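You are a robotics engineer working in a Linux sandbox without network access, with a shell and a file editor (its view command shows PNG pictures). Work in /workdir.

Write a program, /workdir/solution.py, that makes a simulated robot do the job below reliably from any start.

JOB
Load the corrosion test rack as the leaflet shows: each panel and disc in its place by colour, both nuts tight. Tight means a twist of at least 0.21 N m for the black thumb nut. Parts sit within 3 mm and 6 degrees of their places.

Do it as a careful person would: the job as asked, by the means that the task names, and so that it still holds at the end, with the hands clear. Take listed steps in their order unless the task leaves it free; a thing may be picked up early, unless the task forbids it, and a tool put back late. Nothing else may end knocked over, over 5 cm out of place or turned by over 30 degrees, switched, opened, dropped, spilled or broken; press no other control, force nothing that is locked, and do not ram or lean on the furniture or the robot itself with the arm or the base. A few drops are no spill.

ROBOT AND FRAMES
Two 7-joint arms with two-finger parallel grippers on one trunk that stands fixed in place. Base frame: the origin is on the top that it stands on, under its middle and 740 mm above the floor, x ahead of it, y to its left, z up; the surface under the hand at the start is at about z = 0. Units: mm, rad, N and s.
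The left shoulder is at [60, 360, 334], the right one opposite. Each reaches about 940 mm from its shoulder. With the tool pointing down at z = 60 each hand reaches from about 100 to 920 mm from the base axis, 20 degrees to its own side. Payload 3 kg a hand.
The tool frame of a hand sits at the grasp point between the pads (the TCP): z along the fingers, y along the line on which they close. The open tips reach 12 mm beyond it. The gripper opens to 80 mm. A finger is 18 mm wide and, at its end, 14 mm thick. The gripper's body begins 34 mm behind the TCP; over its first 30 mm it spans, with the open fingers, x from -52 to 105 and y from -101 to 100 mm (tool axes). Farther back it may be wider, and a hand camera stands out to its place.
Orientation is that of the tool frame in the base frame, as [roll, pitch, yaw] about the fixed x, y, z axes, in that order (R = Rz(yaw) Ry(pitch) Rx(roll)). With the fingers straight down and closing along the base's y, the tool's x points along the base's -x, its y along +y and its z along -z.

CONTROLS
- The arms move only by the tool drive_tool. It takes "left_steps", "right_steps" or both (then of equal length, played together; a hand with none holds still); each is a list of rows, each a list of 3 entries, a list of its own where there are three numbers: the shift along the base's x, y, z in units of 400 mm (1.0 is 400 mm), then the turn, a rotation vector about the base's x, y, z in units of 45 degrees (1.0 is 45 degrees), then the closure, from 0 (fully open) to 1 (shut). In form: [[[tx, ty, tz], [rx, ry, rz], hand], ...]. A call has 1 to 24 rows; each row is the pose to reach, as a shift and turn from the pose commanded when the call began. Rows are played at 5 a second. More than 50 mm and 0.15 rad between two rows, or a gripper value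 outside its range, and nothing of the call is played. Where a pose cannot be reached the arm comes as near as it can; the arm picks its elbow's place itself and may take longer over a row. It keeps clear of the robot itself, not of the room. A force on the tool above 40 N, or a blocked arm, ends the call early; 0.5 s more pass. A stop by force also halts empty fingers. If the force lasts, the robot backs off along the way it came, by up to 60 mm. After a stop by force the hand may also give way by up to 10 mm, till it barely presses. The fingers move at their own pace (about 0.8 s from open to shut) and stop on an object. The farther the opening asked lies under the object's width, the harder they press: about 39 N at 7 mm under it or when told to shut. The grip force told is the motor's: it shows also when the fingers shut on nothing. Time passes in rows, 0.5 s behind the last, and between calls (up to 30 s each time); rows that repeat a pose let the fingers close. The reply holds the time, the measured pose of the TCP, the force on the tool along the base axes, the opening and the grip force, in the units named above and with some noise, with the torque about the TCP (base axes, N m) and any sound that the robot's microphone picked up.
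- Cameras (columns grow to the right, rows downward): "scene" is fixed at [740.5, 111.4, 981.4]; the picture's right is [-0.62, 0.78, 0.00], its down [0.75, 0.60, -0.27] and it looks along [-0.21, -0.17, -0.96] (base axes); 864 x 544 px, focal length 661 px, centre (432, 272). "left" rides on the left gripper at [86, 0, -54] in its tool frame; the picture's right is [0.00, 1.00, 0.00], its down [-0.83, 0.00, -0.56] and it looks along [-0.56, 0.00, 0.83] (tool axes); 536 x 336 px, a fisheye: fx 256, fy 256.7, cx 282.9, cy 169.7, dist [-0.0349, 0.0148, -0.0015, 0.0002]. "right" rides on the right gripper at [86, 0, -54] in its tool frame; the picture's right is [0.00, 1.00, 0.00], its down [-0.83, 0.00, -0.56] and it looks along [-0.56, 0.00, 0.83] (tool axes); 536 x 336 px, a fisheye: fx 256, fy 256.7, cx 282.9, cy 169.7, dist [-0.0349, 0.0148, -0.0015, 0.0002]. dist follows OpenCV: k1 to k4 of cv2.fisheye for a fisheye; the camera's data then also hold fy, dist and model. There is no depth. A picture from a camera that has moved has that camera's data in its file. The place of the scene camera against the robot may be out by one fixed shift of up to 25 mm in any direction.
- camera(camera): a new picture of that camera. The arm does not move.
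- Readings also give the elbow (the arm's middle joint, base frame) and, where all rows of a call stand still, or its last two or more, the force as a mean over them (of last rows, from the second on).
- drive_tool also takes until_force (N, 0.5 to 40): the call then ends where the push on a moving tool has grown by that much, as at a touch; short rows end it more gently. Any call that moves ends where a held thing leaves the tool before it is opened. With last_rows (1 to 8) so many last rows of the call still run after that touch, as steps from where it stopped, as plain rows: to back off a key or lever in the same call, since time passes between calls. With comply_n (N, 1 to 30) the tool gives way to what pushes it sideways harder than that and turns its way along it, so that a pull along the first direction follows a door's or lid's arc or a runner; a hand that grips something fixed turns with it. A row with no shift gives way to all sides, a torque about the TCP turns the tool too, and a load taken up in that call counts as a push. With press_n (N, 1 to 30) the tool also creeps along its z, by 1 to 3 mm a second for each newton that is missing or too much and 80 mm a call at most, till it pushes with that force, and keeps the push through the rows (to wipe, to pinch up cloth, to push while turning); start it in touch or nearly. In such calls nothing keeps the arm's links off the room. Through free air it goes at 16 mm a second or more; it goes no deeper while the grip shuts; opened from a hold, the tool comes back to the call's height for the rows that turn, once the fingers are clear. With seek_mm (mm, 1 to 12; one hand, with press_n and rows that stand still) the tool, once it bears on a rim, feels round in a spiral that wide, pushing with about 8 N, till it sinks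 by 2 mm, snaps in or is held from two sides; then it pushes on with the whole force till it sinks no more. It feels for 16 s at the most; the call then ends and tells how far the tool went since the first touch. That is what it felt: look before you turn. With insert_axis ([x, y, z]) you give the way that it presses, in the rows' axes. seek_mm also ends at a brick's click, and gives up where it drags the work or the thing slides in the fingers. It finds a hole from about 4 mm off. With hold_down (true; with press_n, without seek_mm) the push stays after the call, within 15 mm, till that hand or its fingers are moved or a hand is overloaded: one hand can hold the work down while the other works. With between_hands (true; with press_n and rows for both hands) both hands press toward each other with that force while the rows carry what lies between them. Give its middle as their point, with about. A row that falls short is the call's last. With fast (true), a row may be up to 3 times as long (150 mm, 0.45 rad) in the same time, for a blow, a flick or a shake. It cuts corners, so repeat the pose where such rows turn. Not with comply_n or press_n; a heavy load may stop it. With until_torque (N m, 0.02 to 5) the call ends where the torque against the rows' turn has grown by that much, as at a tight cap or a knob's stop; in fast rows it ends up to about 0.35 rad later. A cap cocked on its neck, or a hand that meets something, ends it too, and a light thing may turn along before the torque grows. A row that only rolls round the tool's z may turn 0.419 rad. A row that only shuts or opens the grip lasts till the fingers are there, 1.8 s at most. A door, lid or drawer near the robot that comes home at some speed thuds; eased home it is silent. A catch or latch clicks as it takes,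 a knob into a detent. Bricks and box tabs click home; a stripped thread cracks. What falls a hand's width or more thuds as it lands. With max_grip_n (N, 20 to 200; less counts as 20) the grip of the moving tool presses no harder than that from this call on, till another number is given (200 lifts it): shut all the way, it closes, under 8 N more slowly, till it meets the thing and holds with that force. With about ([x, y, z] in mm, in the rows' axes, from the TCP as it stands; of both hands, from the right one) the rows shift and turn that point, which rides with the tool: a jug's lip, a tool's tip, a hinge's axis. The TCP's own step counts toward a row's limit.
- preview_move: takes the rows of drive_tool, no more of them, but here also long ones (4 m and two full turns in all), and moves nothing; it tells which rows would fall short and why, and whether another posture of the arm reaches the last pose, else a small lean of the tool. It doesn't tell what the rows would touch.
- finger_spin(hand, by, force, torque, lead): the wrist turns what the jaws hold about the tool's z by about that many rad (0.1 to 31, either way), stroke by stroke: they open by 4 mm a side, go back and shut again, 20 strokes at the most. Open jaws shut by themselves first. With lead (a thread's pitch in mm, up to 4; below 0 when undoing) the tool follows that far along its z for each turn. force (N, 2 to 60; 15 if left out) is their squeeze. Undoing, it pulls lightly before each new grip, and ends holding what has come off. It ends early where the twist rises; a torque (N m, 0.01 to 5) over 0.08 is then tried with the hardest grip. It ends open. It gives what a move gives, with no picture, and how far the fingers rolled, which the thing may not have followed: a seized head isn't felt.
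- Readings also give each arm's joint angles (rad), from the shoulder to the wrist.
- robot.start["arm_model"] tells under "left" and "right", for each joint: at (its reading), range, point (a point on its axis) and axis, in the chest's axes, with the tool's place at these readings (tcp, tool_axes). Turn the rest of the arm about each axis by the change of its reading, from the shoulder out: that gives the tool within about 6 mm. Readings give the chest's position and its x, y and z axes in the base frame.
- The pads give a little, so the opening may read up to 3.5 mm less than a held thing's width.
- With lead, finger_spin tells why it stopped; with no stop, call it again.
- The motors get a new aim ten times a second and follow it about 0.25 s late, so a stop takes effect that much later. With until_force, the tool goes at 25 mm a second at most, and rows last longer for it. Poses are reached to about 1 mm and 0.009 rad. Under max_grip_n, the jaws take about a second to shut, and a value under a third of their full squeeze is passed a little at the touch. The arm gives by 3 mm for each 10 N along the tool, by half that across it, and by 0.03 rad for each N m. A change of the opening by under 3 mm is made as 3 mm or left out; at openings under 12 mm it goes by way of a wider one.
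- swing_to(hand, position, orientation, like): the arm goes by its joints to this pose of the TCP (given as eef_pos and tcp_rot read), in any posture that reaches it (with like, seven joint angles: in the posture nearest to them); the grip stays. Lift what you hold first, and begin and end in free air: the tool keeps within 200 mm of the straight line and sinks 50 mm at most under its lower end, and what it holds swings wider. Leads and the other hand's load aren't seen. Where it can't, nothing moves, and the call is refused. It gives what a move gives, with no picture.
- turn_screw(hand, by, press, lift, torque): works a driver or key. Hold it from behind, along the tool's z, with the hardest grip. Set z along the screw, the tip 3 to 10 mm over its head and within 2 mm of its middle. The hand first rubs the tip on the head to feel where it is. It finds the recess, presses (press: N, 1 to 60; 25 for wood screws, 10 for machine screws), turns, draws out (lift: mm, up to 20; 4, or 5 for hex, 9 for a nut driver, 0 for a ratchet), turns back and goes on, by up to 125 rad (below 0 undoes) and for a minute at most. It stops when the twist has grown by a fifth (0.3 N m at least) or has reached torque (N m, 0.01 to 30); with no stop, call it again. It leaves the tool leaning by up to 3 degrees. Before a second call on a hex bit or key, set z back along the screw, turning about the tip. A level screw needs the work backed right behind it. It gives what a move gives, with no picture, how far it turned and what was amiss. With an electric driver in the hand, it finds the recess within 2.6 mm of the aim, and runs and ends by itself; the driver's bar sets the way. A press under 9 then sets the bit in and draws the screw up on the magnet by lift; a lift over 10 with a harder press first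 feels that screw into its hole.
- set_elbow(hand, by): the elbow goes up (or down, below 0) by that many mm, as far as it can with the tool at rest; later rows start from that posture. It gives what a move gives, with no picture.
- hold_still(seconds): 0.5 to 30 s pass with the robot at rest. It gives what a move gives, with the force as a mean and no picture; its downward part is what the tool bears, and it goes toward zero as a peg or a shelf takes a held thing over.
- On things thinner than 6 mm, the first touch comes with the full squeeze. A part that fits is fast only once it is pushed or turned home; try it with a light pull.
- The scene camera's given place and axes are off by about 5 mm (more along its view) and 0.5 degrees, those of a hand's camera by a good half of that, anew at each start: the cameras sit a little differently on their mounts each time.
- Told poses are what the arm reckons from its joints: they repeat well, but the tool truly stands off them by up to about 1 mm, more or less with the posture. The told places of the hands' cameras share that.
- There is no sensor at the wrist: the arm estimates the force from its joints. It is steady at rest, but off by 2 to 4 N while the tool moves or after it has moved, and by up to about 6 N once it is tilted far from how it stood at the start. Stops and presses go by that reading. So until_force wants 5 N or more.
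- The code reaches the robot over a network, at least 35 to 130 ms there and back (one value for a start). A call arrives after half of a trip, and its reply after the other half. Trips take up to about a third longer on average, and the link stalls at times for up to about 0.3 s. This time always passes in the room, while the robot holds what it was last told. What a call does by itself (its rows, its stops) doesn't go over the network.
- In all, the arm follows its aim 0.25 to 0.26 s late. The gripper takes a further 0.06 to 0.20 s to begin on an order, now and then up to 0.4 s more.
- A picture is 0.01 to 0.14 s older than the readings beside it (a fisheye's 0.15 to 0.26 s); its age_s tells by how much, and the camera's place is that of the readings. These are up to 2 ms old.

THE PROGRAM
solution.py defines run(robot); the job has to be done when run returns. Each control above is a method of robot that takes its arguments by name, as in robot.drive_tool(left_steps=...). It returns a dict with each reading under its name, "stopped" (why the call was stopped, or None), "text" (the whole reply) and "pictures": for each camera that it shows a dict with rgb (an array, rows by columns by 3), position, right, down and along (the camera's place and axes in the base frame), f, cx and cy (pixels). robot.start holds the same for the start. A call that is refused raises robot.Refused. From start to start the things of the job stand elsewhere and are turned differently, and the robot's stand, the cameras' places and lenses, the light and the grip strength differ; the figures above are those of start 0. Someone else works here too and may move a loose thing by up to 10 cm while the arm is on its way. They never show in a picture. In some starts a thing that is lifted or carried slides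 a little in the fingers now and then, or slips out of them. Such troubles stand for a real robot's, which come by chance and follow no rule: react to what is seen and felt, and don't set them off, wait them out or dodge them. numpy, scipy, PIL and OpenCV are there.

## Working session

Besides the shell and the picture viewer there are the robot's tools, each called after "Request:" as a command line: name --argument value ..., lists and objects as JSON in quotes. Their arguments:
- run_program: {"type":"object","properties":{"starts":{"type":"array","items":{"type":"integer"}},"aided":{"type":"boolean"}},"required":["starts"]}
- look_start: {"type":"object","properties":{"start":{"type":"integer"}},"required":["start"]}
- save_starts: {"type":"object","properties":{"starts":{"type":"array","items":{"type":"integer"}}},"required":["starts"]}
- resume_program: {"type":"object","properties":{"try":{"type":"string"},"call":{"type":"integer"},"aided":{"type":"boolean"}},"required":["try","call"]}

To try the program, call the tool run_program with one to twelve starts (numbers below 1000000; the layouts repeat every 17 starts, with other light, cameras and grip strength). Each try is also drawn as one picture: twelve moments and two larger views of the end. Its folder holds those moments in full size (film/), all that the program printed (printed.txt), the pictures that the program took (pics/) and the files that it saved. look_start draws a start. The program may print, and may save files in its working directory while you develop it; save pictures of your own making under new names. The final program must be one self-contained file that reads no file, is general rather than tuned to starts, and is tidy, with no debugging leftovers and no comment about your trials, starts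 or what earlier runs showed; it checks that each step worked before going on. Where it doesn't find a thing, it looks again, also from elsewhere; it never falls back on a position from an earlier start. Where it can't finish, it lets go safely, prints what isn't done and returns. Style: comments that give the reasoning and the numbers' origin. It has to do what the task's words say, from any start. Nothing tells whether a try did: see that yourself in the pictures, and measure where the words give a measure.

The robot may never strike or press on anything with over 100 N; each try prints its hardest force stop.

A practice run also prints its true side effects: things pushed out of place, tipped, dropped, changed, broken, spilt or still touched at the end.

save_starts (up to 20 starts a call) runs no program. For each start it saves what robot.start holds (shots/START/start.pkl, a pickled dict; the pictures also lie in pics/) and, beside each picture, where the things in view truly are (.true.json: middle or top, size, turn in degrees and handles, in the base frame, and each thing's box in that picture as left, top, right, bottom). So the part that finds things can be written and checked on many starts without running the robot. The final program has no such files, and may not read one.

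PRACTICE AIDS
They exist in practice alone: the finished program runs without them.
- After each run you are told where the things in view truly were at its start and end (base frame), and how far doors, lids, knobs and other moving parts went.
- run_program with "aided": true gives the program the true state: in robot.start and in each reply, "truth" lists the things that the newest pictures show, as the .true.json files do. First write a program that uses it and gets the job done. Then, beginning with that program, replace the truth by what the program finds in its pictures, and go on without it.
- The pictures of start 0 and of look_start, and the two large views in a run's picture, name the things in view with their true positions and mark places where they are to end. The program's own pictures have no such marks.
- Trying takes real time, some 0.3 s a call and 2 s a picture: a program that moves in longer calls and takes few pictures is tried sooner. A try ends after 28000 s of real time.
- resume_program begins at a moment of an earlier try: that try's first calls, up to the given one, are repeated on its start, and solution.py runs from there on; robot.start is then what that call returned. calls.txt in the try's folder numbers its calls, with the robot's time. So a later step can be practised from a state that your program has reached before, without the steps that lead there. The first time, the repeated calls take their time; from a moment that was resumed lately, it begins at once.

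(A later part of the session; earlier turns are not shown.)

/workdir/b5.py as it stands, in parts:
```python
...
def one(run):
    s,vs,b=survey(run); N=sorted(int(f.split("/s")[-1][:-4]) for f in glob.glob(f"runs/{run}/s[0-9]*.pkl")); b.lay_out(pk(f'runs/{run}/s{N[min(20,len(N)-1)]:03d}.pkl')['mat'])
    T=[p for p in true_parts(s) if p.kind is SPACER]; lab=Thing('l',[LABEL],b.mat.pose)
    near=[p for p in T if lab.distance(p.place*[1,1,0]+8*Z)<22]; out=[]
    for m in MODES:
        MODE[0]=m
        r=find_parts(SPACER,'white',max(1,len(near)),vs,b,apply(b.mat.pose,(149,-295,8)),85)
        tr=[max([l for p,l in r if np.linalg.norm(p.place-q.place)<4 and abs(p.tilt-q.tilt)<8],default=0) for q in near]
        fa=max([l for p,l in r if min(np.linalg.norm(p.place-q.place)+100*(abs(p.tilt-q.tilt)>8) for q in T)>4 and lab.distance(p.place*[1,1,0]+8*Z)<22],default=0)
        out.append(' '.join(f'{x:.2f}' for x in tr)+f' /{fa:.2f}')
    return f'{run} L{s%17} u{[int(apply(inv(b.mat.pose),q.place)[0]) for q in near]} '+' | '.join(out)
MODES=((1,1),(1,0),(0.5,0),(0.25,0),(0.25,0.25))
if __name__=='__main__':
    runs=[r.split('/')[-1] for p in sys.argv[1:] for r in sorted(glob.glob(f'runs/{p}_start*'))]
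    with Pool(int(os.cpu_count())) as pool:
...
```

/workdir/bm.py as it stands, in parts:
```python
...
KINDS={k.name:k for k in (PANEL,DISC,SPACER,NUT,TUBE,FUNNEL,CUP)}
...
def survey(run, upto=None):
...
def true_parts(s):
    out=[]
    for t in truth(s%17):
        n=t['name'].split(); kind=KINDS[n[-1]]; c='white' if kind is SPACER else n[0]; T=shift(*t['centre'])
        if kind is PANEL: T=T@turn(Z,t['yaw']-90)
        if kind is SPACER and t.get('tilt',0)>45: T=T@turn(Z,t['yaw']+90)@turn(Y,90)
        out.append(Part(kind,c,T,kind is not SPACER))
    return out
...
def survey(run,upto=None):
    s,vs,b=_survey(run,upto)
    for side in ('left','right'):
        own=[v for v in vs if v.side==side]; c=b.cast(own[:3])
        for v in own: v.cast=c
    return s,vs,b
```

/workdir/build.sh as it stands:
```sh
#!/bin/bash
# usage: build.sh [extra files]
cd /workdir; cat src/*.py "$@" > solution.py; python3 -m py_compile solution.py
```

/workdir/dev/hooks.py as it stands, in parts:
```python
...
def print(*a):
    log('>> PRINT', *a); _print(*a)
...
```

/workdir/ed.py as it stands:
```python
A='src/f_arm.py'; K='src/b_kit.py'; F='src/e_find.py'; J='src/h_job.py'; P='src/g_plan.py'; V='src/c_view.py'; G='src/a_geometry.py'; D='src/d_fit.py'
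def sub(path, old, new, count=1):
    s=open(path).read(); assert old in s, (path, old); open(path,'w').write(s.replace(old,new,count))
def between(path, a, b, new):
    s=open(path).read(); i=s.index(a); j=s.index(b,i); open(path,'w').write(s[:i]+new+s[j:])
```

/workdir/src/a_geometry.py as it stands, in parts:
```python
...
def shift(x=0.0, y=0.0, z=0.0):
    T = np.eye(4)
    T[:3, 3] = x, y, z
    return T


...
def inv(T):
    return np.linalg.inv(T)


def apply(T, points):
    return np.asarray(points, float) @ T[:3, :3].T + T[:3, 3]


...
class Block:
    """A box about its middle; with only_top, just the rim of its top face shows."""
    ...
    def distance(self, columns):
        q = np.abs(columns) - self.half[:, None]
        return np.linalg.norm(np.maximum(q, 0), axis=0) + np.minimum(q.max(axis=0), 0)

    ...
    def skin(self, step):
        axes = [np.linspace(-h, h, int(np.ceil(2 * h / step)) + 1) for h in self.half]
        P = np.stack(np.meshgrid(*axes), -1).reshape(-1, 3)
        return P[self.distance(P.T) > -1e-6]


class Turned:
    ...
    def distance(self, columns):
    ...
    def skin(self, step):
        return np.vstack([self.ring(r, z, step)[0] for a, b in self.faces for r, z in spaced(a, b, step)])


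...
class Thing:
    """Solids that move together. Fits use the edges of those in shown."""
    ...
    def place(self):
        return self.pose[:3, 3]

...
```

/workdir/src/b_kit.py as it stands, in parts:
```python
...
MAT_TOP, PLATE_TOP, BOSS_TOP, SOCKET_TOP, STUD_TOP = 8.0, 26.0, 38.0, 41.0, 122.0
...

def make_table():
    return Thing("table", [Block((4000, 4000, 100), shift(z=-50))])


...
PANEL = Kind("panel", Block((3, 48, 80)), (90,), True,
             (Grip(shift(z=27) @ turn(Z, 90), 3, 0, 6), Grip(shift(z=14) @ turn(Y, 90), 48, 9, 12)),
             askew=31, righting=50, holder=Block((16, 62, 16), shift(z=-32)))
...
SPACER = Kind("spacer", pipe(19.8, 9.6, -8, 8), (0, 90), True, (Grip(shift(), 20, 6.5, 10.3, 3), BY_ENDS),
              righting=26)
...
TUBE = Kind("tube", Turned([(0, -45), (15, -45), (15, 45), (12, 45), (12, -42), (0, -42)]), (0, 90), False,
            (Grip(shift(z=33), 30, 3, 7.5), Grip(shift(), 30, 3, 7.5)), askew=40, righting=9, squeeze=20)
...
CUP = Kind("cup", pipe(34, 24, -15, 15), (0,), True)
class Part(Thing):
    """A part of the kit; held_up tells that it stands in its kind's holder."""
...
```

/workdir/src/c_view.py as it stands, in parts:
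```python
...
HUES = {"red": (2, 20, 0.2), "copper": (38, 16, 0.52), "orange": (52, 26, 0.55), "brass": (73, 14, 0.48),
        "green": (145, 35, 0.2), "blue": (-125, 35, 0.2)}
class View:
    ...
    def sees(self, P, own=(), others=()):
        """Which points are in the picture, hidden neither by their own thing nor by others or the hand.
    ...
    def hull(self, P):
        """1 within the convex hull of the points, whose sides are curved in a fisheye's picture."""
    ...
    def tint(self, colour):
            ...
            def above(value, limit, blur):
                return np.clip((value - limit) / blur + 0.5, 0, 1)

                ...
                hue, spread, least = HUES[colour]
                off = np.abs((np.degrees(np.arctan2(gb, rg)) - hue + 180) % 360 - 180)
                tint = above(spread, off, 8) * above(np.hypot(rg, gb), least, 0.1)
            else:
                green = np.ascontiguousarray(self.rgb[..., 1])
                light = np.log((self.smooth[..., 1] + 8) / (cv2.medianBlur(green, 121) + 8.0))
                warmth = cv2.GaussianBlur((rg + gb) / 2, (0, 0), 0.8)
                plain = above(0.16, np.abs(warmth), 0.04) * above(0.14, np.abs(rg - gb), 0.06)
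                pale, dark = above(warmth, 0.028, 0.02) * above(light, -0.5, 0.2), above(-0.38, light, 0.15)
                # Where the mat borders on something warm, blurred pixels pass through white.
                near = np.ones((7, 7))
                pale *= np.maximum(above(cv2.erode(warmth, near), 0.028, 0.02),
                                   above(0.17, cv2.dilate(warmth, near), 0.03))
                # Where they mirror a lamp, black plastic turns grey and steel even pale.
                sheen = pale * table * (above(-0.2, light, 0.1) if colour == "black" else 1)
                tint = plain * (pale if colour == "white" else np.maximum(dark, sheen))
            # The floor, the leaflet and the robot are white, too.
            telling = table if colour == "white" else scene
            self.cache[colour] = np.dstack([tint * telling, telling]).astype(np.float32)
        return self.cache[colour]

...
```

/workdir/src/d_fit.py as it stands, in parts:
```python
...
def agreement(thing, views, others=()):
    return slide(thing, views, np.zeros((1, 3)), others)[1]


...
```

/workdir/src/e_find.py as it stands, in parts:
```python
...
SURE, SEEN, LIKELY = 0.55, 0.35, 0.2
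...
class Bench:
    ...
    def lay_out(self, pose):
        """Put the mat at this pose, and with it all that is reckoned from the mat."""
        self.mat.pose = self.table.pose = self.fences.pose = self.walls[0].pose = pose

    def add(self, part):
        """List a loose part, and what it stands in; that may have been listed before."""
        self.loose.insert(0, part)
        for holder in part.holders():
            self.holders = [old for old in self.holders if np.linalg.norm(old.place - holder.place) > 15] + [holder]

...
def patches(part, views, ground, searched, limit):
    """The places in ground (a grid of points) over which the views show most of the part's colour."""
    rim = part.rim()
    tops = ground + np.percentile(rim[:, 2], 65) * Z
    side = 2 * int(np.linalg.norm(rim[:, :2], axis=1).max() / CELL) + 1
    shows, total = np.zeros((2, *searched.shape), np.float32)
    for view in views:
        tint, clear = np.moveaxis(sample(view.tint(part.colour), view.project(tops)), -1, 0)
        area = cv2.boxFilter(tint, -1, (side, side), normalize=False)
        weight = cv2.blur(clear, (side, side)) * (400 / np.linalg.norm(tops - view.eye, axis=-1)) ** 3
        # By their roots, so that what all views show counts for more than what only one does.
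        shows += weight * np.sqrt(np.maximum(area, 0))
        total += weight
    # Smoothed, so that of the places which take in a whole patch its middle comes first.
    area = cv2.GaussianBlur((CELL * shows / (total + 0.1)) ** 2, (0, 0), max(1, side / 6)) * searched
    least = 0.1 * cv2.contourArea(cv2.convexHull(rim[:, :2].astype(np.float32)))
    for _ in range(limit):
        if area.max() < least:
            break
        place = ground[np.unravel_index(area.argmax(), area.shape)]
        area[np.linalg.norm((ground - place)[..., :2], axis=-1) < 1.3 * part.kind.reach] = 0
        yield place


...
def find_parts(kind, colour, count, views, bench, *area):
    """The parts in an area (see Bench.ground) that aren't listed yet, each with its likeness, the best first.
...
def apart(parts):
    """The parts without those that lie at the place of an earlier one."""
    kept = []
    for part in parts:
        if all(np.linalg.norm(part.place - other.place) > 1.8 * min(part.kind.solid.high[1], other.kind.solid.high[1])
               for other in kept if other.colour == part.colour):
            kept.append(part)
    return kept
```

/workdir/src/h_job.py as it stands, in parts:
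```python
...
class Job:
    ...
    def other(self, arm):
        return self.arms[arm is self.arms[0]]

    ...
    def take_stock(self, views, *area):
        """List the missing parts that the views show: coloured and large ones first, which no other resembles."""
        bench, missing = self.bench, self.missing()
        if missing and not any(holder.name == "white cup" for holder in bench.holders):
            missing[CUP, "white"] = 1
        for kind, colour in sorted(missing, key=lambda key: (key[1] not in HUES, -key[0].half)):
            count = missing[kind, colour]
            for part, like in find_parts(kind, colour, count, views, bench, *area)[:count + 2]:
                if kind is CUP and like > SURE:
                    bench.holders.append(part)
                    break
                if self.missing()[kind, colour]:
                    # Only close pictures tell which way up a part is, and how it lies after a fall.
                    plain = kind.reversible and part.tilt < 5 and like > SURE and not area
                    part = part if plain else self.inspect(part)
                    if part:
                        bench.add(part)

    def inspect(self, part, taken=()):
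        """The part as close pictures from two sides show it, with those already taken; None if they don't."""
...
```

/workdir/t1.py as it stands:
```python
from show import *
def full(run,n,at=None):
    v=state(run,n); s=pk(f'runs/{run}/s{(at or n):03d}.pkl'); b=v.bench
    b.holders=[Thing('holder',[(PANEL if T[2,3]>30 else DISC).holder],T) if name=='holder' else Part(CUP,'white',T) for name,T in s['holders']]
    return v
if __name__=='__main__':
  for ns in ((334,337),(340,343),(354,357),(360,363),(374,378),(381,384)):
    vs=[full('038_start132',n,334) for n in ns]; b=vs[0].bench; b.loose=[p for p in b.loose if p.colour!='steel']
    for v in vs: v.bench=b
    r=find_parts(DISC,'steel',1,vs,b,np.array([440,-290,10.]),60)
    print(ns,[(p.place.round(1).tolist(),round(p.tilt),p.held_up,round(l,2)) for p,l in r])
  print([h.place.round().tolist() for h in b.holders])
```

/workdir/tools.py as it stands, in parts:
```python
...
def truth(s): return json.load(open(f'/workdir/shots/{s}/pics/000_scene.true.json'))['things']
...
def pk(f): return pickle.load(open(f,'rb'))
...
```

```bash
cd /workdir && cat > e.py <<'EOF'
from ed import *
sub(K,'''def make_table():''','''# The kit's name on a white strip, in the mat's frame.
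LABEL = Block((15, 111, 0.1), shift(149.5, -295.5, MAT_TOP))


def make_table():''')
sub(V,'''            # The floor, the leaflet and the robot are white, too.
            telling = table if colour == "white" else scene
''','''            telling = scene
            if colour == "white":
                # The floor, the leaflet and the robot are white, too. So is the mat's label, which still
                # counts for a quarter, because a spacer that stands on it may hardly show beside it.
                label = self.hull(apply(self.bench.mat.pose @ LABEL.at, LABEL.skin(12)))
                telling = table * (1 - 0.75 * cv2.dilate(label, np.ones((3, 3))))
''')
sub(F,'''area = cv2.boxFilter(tint, -1,''','''area = cv2.boxFilter(tint / np.maximum(clear, 0.25), -1,''')
EOF
python3 e.py && ./build.sh && cat > b6.py <<'EOF'
# all white parts on recorded surveys: true likeness / best false
import sys
from bm import *
from multiprocessing import Pool
cv2.setNumThreads(1)
def one(run):
    s,vs,b=survey(run); N=sorted(int(f.split("/s")[-1][:-4]) for f in glob.glob(f"runs/{run}/s[0-9]*.pkl")); st=pk(f'runs/{run}/s{N[min(24,len(N)-1)]:03d}.pkl'); b.lay_out(st['mat'])
    for k,c,T,h in st['loose']:
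        if k not in('spacer','nut') and c!='steel': b.add(Part(KINDS[k],c,T,h))
    b.holders+=[Part(CUP,'white',T) for name,T in st.get('holders',[]) if name!='holder']
    T=[p for p in true_parts(s) if p.kind is SPACER]; lab=Thing('l',[LABEL],b.mat.pose)
    r=find_parts(SPACER,'white',6,vs,b)
    ok=lambda p,q: np.linalg.norm(p.place-q.place)<4 and abs(p.tilt-q.tilt)<8
    tr=[max([l for p,l in r if ok(p,q)],default=0) for q in T]
    fa=[(round(l,2),p.place.round().astype(int).tolist(),round(p.tilt)) for p,l in r if not any(ok(p,q) for q in T) and l>0.3]
    return f'{run} L{s%17} '+' '.join(f'{x:.2f}'+'*'*int(lab.distance(q.place*[1,1,0]+8*Z)<22) for x,q in zip(tr,T))+f' / {fa[:3]}'
if __name__=='__main__':
    runs=[r.split('/')[-1] for p in sys.argv[1:] for r in sorted(glob.glob(f'runs/{p}_start*'))]
    with Pool(int(os.cpu_count())) as pool:
        for o in pool.imap(one,runs): print(o.replace('np.float64',''),flush=True)
EOF
OMP_NUM_THREADS=1 OPENBLAS_NUM_THREADS=1 timeout 570 python3 b6.py 040 038 036 026
```

```text
040_start145 L9 0.69 0.63 0.42* 0.61 0.60 0.62 / [((0.42), [318, 161, 18], 90)]
038_start119 L0 0.57 0.63 0.59* 0.59 0.00 0.66 / [((0.48), [684, -245, 8], 0)]
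038_start120 L1 0.60 0.61 0.54 0.65 0.61* 0.60 / []
038_start121 L2 0.55 0.69 0.58 0.46* 0.67 0.62 / []
038_start122 L3 0.56 0.54 0.52 0.54* 0.54 0.70 / []
038_start124 L5 0.57* 0.66 0.58 0.67 0.58 0.65 / []
038_start126 L7 0.57* 0.61 0.66 0.49* 0.67 0.00 / [((0.5), [679, -4, 8], 0)]
038_start128 L9 0.66 0.61 0.56* 0.61 0.64 0.59 / []
038_start129 L10 0.56 0.63 0.53* 0.67 0.57 0.53* / []
038_start130 L11 0.69 0.60* 0.60 0.60 0.61* 0.63 / []
038_start131 L12 0.62 0.53 0.69 0.59 0.54* 0.66 / []
038_start132 L13 0.71 0.58 0.70 0.60 0.61 0.68 / []
038_start133 L14 0.58 0.65 0.59 0.61 0.57 0.71 / []
036_start102 L0 0.61 0.68 0.64* 0.64 0.57* 0.72 / []
036_start103 L1 0.60 0.70 0.58 0.69 0.66* 0.66 / []
036_start104 L2 0.55 0.70 0.54 0.54* 0.65 0.61 / []
036_start105 L3 0.64 0.65 0.58 0.58 0.61 0.73 / []
036_start107 L5 0.65* 0.70 0.64 0.72 0.61 0.69 / []
036_start113 L11 0.65 0.58* 0.58 0.56 0.61* 0.58 / []
036_start115 L13 0.70 0.58 0.71 0.59 0.63 0.68 / []
036_start116 L14 0.66 0.68 0.61 0.38 0.63 0.71 / []
036_start117 L15 0.70 0.56 0.55 0.62 0.00 0.59* / []
036_start123 L4 0.61 0.59* 0.68 0.53* 0.60 0.56 / []
036_start125 L6 0.61* 0.61 0.63 0.62 0.67 0.63 / []
036_start127 L8 0.56 0.63 0.65 0.59* 0.67 0.69 / []
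026_start106 L4 0.63 0.52* 0.67 0.53* 0.59 0.56 / []
026_start108 L6 0.57* 0.63 0.62* 0.62 0.65 0.64 / []
026_start109 L7 0.61* 0.58 0.64 0.55* 0.64 0.00 / [((0.54), [678, -6, 10], 14)]
026_start110 L8 0.58 0.58 0.64 0.66* 0.69 0.71 / []
026_start111 L9 0.68 0.63 0.50* 0.60 0.65 0.63 / []
026_start112 L10 0.61 0.67 0.57* 0.71 0.59 0.59* / []
026_start114 L12 0.62 0.62 0.67 0.59 0.48* 0.66 / []
026_start118 L16 0.70 0.00 0.68 0.69 0.74 0.57 / [((0.54), [410, -244, 8], 77)]
```

```bash
cd /workdir && cat > e.py <<'EOF'
from ed import *
sub(F,'''        if all(np.linalg.norm(part.place - other.place) > 1.8 * min(part.kind.solid.high[1], other.kind.solid.high[1])
''','''        if all(np.hypot(*(part.place - other.place)[:2]) > 1.8 * min(part.kind.solid.high[1], other.kind.solid.high[1])
''')
EOF
python3 e.py && ./build.sh && cat > t3.py <<'EOF'
from t1 import *
run='040_start145'
for ns in ((68,72),(75,78),(124,127),(130,133),(83,86),(116,119)):
    vs=[full(run,n) for n in ns]; b=vs[0].bench
    for v in vs: v.bench=b
    for P in ((745,-118,16),(318,161,18),(707,-68,18),(761,-126,18)):
        P=np.array(P,float)
        if all(v.sees(P[None])[0] for v in vs):
            r=find_parts(SPACER,'white',1,vs,b,P,15); print(ns,P,[(p.place.round(1).tolist(),round(p.tilt),round(float(l),2),round(float(agreement(p,vs)),2)) for p,l in r])
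EOF
python3 t3.py
```

```text
(68, 72) [ 745. -118.   16.] [([744.6, -118.4, 16.0], 0, 0.41, 0.62)]
(68, 72) [707. -68.  18.] []
(68, 72) [ 761. -126.   18.] [([746.1, -114.9, 18.8], 34, 0.41, 0.61)]
(75, 78) [ 745. -118.   16.] [([744.5, -118.4, 15.7], 0, 0.68, 0.69)]
(75, 78) [707. -68.  18.] []
(75, 78) [ 761. -126.   18.] [([744.5, -118.4, 15.7], 0, 0.68, 0.69)]
(124, 127) [ 745. -118.   16.] [([744.6, -118.0, 15.8], 0, 0.5, 0.62)]
(124, 127) [707. -68.  18.] []
(124, 127) [ 761. -126.   18.] [([744.6, -118.0, 15.8], 0, 0.5, 0.62)]
(130, 133) [ 745. -118.   16.] [([744.6, -118.0, 15.5], 0, 0.54, 0.63)]
(130, 133) [707. -68.  18.] []
(130, 133) [ 761. -126.   18.] [([744.7, -118.0, 15.5], 0, 0.54, 0.63)]
(83, 86) [ 745. -118.   16.] [([739.0, -114.5, 17.9], 90, 0.39, 0.39)]
(83, 86) [707. -68.  18.] []
(83, 86) [ 761. -126.   18.] [([742.2, -120.7, 15.8], 0, 0.39, 0.39)]
(116, 119) [318. 161.  18.] []
```

```bash
cd /workdir && cp -r src src_v2i && sed -i 's/above(light, -0.5, 0.2)/above(light, -0.65, 0.3)/' src/c_view.py && ./build.sh && python3 t3.py && OMP_NUM_THREADS=1 OPENBLAS_NUM_THREADS=1 timeout 500 python3 b6.py 040 038 036
```

```text
(68, 72) [ 745. -118.   16.] [([744.6, -118.4, 16.0], 0, 0.62, 0.62)]
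(68, 72) [707. -68.  18.] []
(68, 72) [ 761. -126.   18.] [([744.6, -118.4, 15.9], 0, 0.62, 0.62)]
(75, 78) [ 745. -118.   16.] [([744.5, -118.4, 15.7], 0, 0.69, 0.69)]
(75, 78) [707. -68.  18.] []
(75, 78) [ 761. -126.   18.] [([744.5, -118.3, 15.7], 0, 0.69, 0.69)]
(124, 127) [ 745. -118.   16.] [([744.6, -118.1, 15.8], 0, 0.62, 0.62)]
(124, 127) [707. -68.  18.] []
(124, 127) [ 761. -126.   18.] [([744.6, -118.0, 15.8], 0, 0.62, 0.62)]
(130, 133) [ 745. -118.   16.] [([744.6, -118.0, 15.5], 0, 0.63, 0.63)]
(130, 133) [707. -68.  18.] []
(130, 133) [ 761. -126.   18.] [([744.7, -118.0, 15.5], 0, 0.63, 0.63)]
(83, 86) [ 745. -118.   16.] [([739.0, -114.5, 17.9], 90, 0.39, 0.39)]
(83, 86) [707. -68.  18.] []
(83, 86) [ 761. -126.   18.] [([742.2, -120.7, 15.8], 0, 0.39, 0.39)]
(116, 119) [318. 161.  18.] []
040_start145 L9 0.69 0.63 0.60* 0.61 0.60 0.62 / []
038_start119 L0 0.57 0.63 0.59* 0.59 0.00 0.66 / [((0.51), [684, -245, 8], 0)]
038_start120 L1 0.60 0.61 0.54 0.65 0.61* 0.60 / []
038_start121 L2 0.55 0.69 0.58 0.56* 0.68 0.62 / []
038_start122 L3 0.56 0.54 0.52 0.54* 0.54 0.70 / []
038_start124 L5 0.55* 0.66 0.58 0.67 0.58 0.65 / []
038_start126 L7 0.61* 0.61 0.66 0.54* 0.67 0.00 / [((0.5), [679, -4, 8], 0)]
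038_start128 L9 0.66 0.61 0.61* 0.61 0.64 0.59 / []
038_start129 L10 0.56 0.63 0.53* 0.67 0.57 0.53* / []
038_start130 L11 0.69 0.60* 0.60 0.60 0.61* 0.63 / []
038_start131 L12 0.62 0.54 0.69 0.59 0.61* 0.66 / []
038_start132 L13 0.71 0.58 0.70 0.60 0.61 0.68 / []
038_start133 L14 0.58 0.65 0.59 0.00 0.57 0.71 / [((0.56), [441, -269, 8], 0)]
036_start102 L0 0.61 0.68 0.64* 0.64 0.57* 0.72 / []
036_start103 L1 0.60 0.70 0.58 0.69 0.66* 0.66 / []
036_start104 L2 0.55 0.70 0.54 0.59* 0.65 0.61 / []
036_start105 L3 0.64 0.65 0.58 0.58 0.61 0.73 / []
036_start107 L5 0.65* 0.70 0.64 0.72 0.61 0.69 / []
036_start113 L11 0.65 0.58* 0.58 0.56 0.61* 0.58 / []
036_start115 L13 0.70 0.58 0.71 0.59 0.63 0.68 / []
036_start116 L14 0.66 0.68 0.61 0.00 0.63 0.71 / [((0.44), [441, -270, 8], 0)]
036_start117 L15 0.70 0.57 0.56 0.62 0.00 0.60* / []
036_start123 L4 0.61 0.59* 0.68 0.53* 0.60 0.56 / []
036_start125 L6 0.61* 0.61 0.63 0.62 0.67 0.63 / []
036_start127 L8 0.56 0.63 0.65 0.62* 0.67 0.69 / []
```

```bash
cd /workdir && cat > t4.py <<'EOF'
from bm import *
for run,i in (('038_start133',3),('036_start116',3),('038_start119',4),('036_start102',4),('038_start126',5),('036_start117',4),('026_start118',1)):
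    s,vs,b=survey(run); N=sorted(int(f.split("/s")[-1][:-4]) for f in glob.glob(f"runs/{run}/s[0-9]*.pkl")); st=pk(f'runs/{run}/s{N[min(24,len(N)-1)]:03d}.pkl'); b.lay_out(st['mat'])
    t=[t for t in truth(s%17) if 'spacer' in t['name']][i]; print(run,t['centre'],t.get('tilt'),apply(inv(b.mat.pose),t['centre']).round(1))
    os.system(f"grep -E '>> (recognise|inspect) white spacer .{str(int(t['centre'][0]))[:2]}' runs/{run}/log.txt | cut -c1-200")
EOF
python3 t4.py
```

```text
>> inspect white spacer [441.4 -269.1 8.0] z[-0.00 0.00 1.00] h0.0 -> white spacer [443.3 -268.2 9.8] z[0.65 0.76 0.01] h47.6
>> recognise white spacer [443.3 -268.2 9.8] z[0.65 0.76 0.01] h-132.4 -> [443.0 -267.7 9.9] z[0.63 0.78 0.00] h-134.5 0.62
>> inspect white spacer [442.3 -270.2 8.4] z[0.64 0.76 -0.04] h-132.4 -> white spacer [443.2 -268.4 9.9] z[0.63 0.77 0.00] h48.5
>> recognise white spacer [443.2 -268.4 9.9] z[0.63 0.77 0.00] h-131.5 -> [442.4 -268.3 9.6] z[0.65 0.76 -0.00] h53.3 0.36
>> inspect white spacer [684.4 -245.5 8.1] z[-0.00 0.00 1.00] h0.0 -> white spacer [684.2 -246.5 9.6] z[0.99 0.11 -0.00] h-176.5
>> recognise white spacer [684.2 -246.5 9.6] z[0.99 0.11 -0.00] h-176.5 -> [684.6 -246.5 9.6] z[1.00 0.09 -0.00] h174.9 0.55
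>> inspect white spacer [686.6 -246.5 8.0] z[-0.00 0.00 1.00] h0.0 -> white spacer [684.9 -247.4 9.5] z[0.99 0.12 0.00] h3.5
>> recognise white spacer [684.9 -247.4 9.5] z[0.99 0.12 0.00] h3.5 -> [685.3 -247.0 9.5] z[1.00 0.09 0.00] h5.0 0.63
>> inspect white spacer [678.8 -3.9 8.0] z[-0.00 -0.00 1.00] h0.0 -> white spacer [679.3 -2.2 9.7] z[0.62 0.78 0.00] h48.7
>> recognise white spacer [679.3 -2.2 9.7] z[-0.62 -0.78 -0.00] h-131.3 -> [679.2 -2.7 9.5] z[-0.56 -0.83 -0.00] h-131.5 0.26
>> inspect white spacer [674.8 -74.9 16.0] z[0.00 0.00 1.00] h-89.8 -> white spacer [675.7 -71.0 15.7] z[0.00 -0.00 1.00] h0.0
>> recognise white spacer [675.7 -71.0 15.7] z[0.00 -0.00 1.00] h75.0 -> [675.5 -70.7 15.4] z[0.00 0.01 1.00] h75.0 0.61
>> recognise white spacer [446.1 -645.8 7.7] z[-0.00 0.00 1.00] h15.0 -> [446.7 -644.9 7.4] z[0.00 0.00 1.00] h15.0 0.52
>> inspect white spacer [411.6 -241.7 10.0] z[0.75 0.66 -0.01] h-140.8 -> None
038_start133 [443.0, -269.0, 9.0] 90 [-182.  -164.4    9. ]
036_start116 [443.0, -269.0, 9.0] 90 [-181.9 -163.7    9. ]
038_start119 [684.0, -247.0, 9.0] 90 [ 179.3 -258.1    9. ]
036_start102 [684.0, -247.0, 9.0] 90 [ 177.7 -258.1    9. ]
038_start126 [679.0, -3.0, 9.0] 90 [ 173.5 -191.8    9. ]
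036_start117 [446.0, -645.0, 8.0] 0 [ -60.1 -454.7    8. ]
026_start118 [412.0, -241.0, 9.0] 90 [-183.5 -122.5    9. ]
```

```bash
cd /workdir && cat > e.py <<'EOF'
from ed import *
sub(J,'''                    # Only close pictures tell which way up a part is, and how it lies after a fall.
                    plain = kind.reversible and part.tilt < 5 and like > SURE and not area
                    part = part if plain else self.inspect(part)
                    if part:
                        bench.add(part)
''','''                    # Outside a holder, only close pictures tell well how a part lies and which way up it is.
                    plain = kind.reversible and part.tilt < 5 and like > SURE and not area
                    closer = None if plain and part.held_up else self.inspect(part)
                    if closer or plain:
                        bench.add(closer or part)
''')
sub(V,'''                pale, dark = above(''','''                # A white part's shaded side is little more than half as bright as its surroundings.
                pale, dark = above(''')
EOF
python3 e.py && ./build.sh && cat > b7.py <<'EOF'
import sys
from bm import *
from multiprocessing import Pool
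cv2.setNumThreads(1)
def one(run):
    s,vs,b=survey(run); N=sorted(int(f.split("/s")[-1][:-4]) for f in glob.glob(f"runs/{run}/s[0-9]*.pkl")); st=pk(f'runs/{run}/s{N[min(24,len(N)-1)]:03d}.pkl'); b.lay_out(st['mat'])
    for k,c,T,h in st['loose']:
        if c in HUES: b.add(Part(KINDS[k],c,T,h))
    out=[]; L=open(f'runs/{run}/log.txt').read().split('\n')
    for kind in (TUBE,PANEL,CUP):
        r=find_parts(kind,'white',1,vs,b); old=next(l for l in L if l.startswith(f'>> find white {kind.name}')).split('s ',1)[-1]
        out.append(kind.name[0]+' '+'; '.join(f'{l:.2f} {p.place.round().astype(int).tolist()[:2]} t{p.tilt:.0f}' for p,l in r[:2] if l>0.3)+' <'+','.join(x.split()[0] for x in old.split(';')[:2] if x.strip())+'>')
        if r and kind is not CUP: b.add(r[0][0])
    return f'{run} '+' | '.join(out)
if __name__=='__main__':
    runs=[r.split('/')[-1] for p in sys.argv[1:] for r in sorted(glob.glob(f'runs/{p}_start*'))]
    with Pool(int(os.cpu_count())) as pool:
        for o in pool.imap(one,runs): print(o.replace('np.float64',''),flush=True)
EOF
OMP_NUM_THREADS=1 OPENBLAS_NUM_THREADS=1 timeout 570 python3 b7.py 040 038 036
```

```text
040_start145 t 0.68 [311, 161] t0 <0.68> | p 0.63 [245, 124] t0 <0.63> | c 0.68 [330, 202] t0 <0.68>
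038_start119 t 0.69 [623, 280] t0 <0.69> | p 0.58 [459, 216] t0 <0.58> | c  <>
038_start120 t 0.63 [267, 355] t0 <0.63> | p 0.56 [245, 124] t0 <0.56> | c  <>
038_start121 t 0.65 [377, 240] t1 <0.65> | p 0.57 [244, 124] t0 <0.57> | c 0.68 [329, 202] t0 <0.68>
038_start122 t 0.70 [613, 161] t0 <0.70> | p 0.55 [459, 16] t0 <0.55> | c 0.71 [574, 11] t0 <0.71>
038_start124 t 0.53 [323, 170] t0 <0.53> | p 0.56 [243, 125] t0 <0.56> | c 0.62 [329, 203] t0 <0.61>
038_start126 t 0.63 [278, 349] t0 <0.62,0.33> | p 0.54 [245, 125] t0 <0.54> | c 0.66 [330, 203] t0 <0.66>
038_start128 t 0.61 [311, 161] t0 <0.61> | p 0.49 [244, 124] t1 <0.49> | c 0.69 [330, 202] t0 <0.69>
038_start129 t 0.69 [580, 344] t89 <0.69,0.35> | p 0.56 [459, 115] t0 <0.56> | c 0.68 [574, 110] t1; 0.41 [577, 376] t0 <0.68,0.41>
038_start130 t 0.60 [611, 231] t1 <0.60> | p 0.56 [460, 214] t1 <0.56> | c 0.65 [577, 211] t0 <0.65>
038_start131 t 0.58 [258, 273] t1 <0.58> | p 0.58 [244, 124] t0 <0.58> | c 0.69 [329, 202] t0 <0.69>
038_start132 t 0.71 [670, 432] t90; 0.38 [669, 404] t1 <0.71,0.38> | p 0.57 [460, 216] t1 <0.57> | c 0.71 [575, 211] t0 <0.71,0.31>
038_start133 t 0.35 [325, 114] t0 <0.35> | p 0.52 [279, 89] t0 <0.52,0.30> | c 0.69 [364, 166] t0 <0.66>
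036_start102 t 0.71 [625, 281] t0 <0.71> | p 0.56 [460, 217] t1 <0.56> | c  <>
036_start103 t 0.66 [264, 357] t0 <0.66> | p 0.55 [244, 124] t1 <0.55> | c  <0.30>
036_start104 t 0.64 [378, 242] t1 <0.64> | p 0.52 [244, 125] t0 <0.52> | c 0.64 [330, 203] t0 <0.65>
036_start105 t 0.68 [615, 161] t0 <0.68> | p 0.55 [459, 15] t0 <0.55> | c 0.70 [575, 11] t0 <0.70>
036_start107 t 0.63 [323, 171] t0 <0.63> | p 0.56 [245, 126] t0 <0.56> | c 0.64 [330, 205] t1 <0.63>
036_start113 t 0.64 [610, 231] t0 <0.64> | p 0.55 [461, 216] t0 <0.55> | c 0.67 [576, 211] t0 <0.67>
036_start115 t 0.69 [671, 432] t90; 0.46 [672, 465] t90 <0.69,0.46> | p 0.54 [461, 214] t1 <0.54,0.42> | c 0.69 [576, 210] t0; 0.45 [671, 464] t0 <0.69,0.42>
036_start116 t 0.67 [325, 113] t0 <0.67> | p 0.59 [278, 89] t0 <0.59> | c 0.68 [364, 166] t0 <>
036_start117 t 0.69 [499, -6] t0 <0.69> | p 0.54 [459, 15] t0 <0.54> | c 0.73 [574, 10] t1 <0.73>
036_start123 t 0.67 [628, 232] t0 <0.67,0.30> | p 0.54 [461, 117] t0 <0.54> | c 0.68 [576, 111] t1 <0.68>
036_start125 t 0.63 [637, 193] t0 <0.63> | p 0.49 [459, 115] t1 <0.49> | c  <>
036_start127 t 0.66 [371, 249] t1 <0.66> | p 0.53 [244, 126] t0 <0.53> | c 0.67 [329, 203] t0 <0.67>
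```

```bash
cd /workdir && rm -rf src_v2i && cp -r src src_v2i && ./build.sh dev/log.py dev/hooks.py && df -h /workdir | tail -1
```

```text
/dev/vda        252G  3.6G   78G   5% /
```

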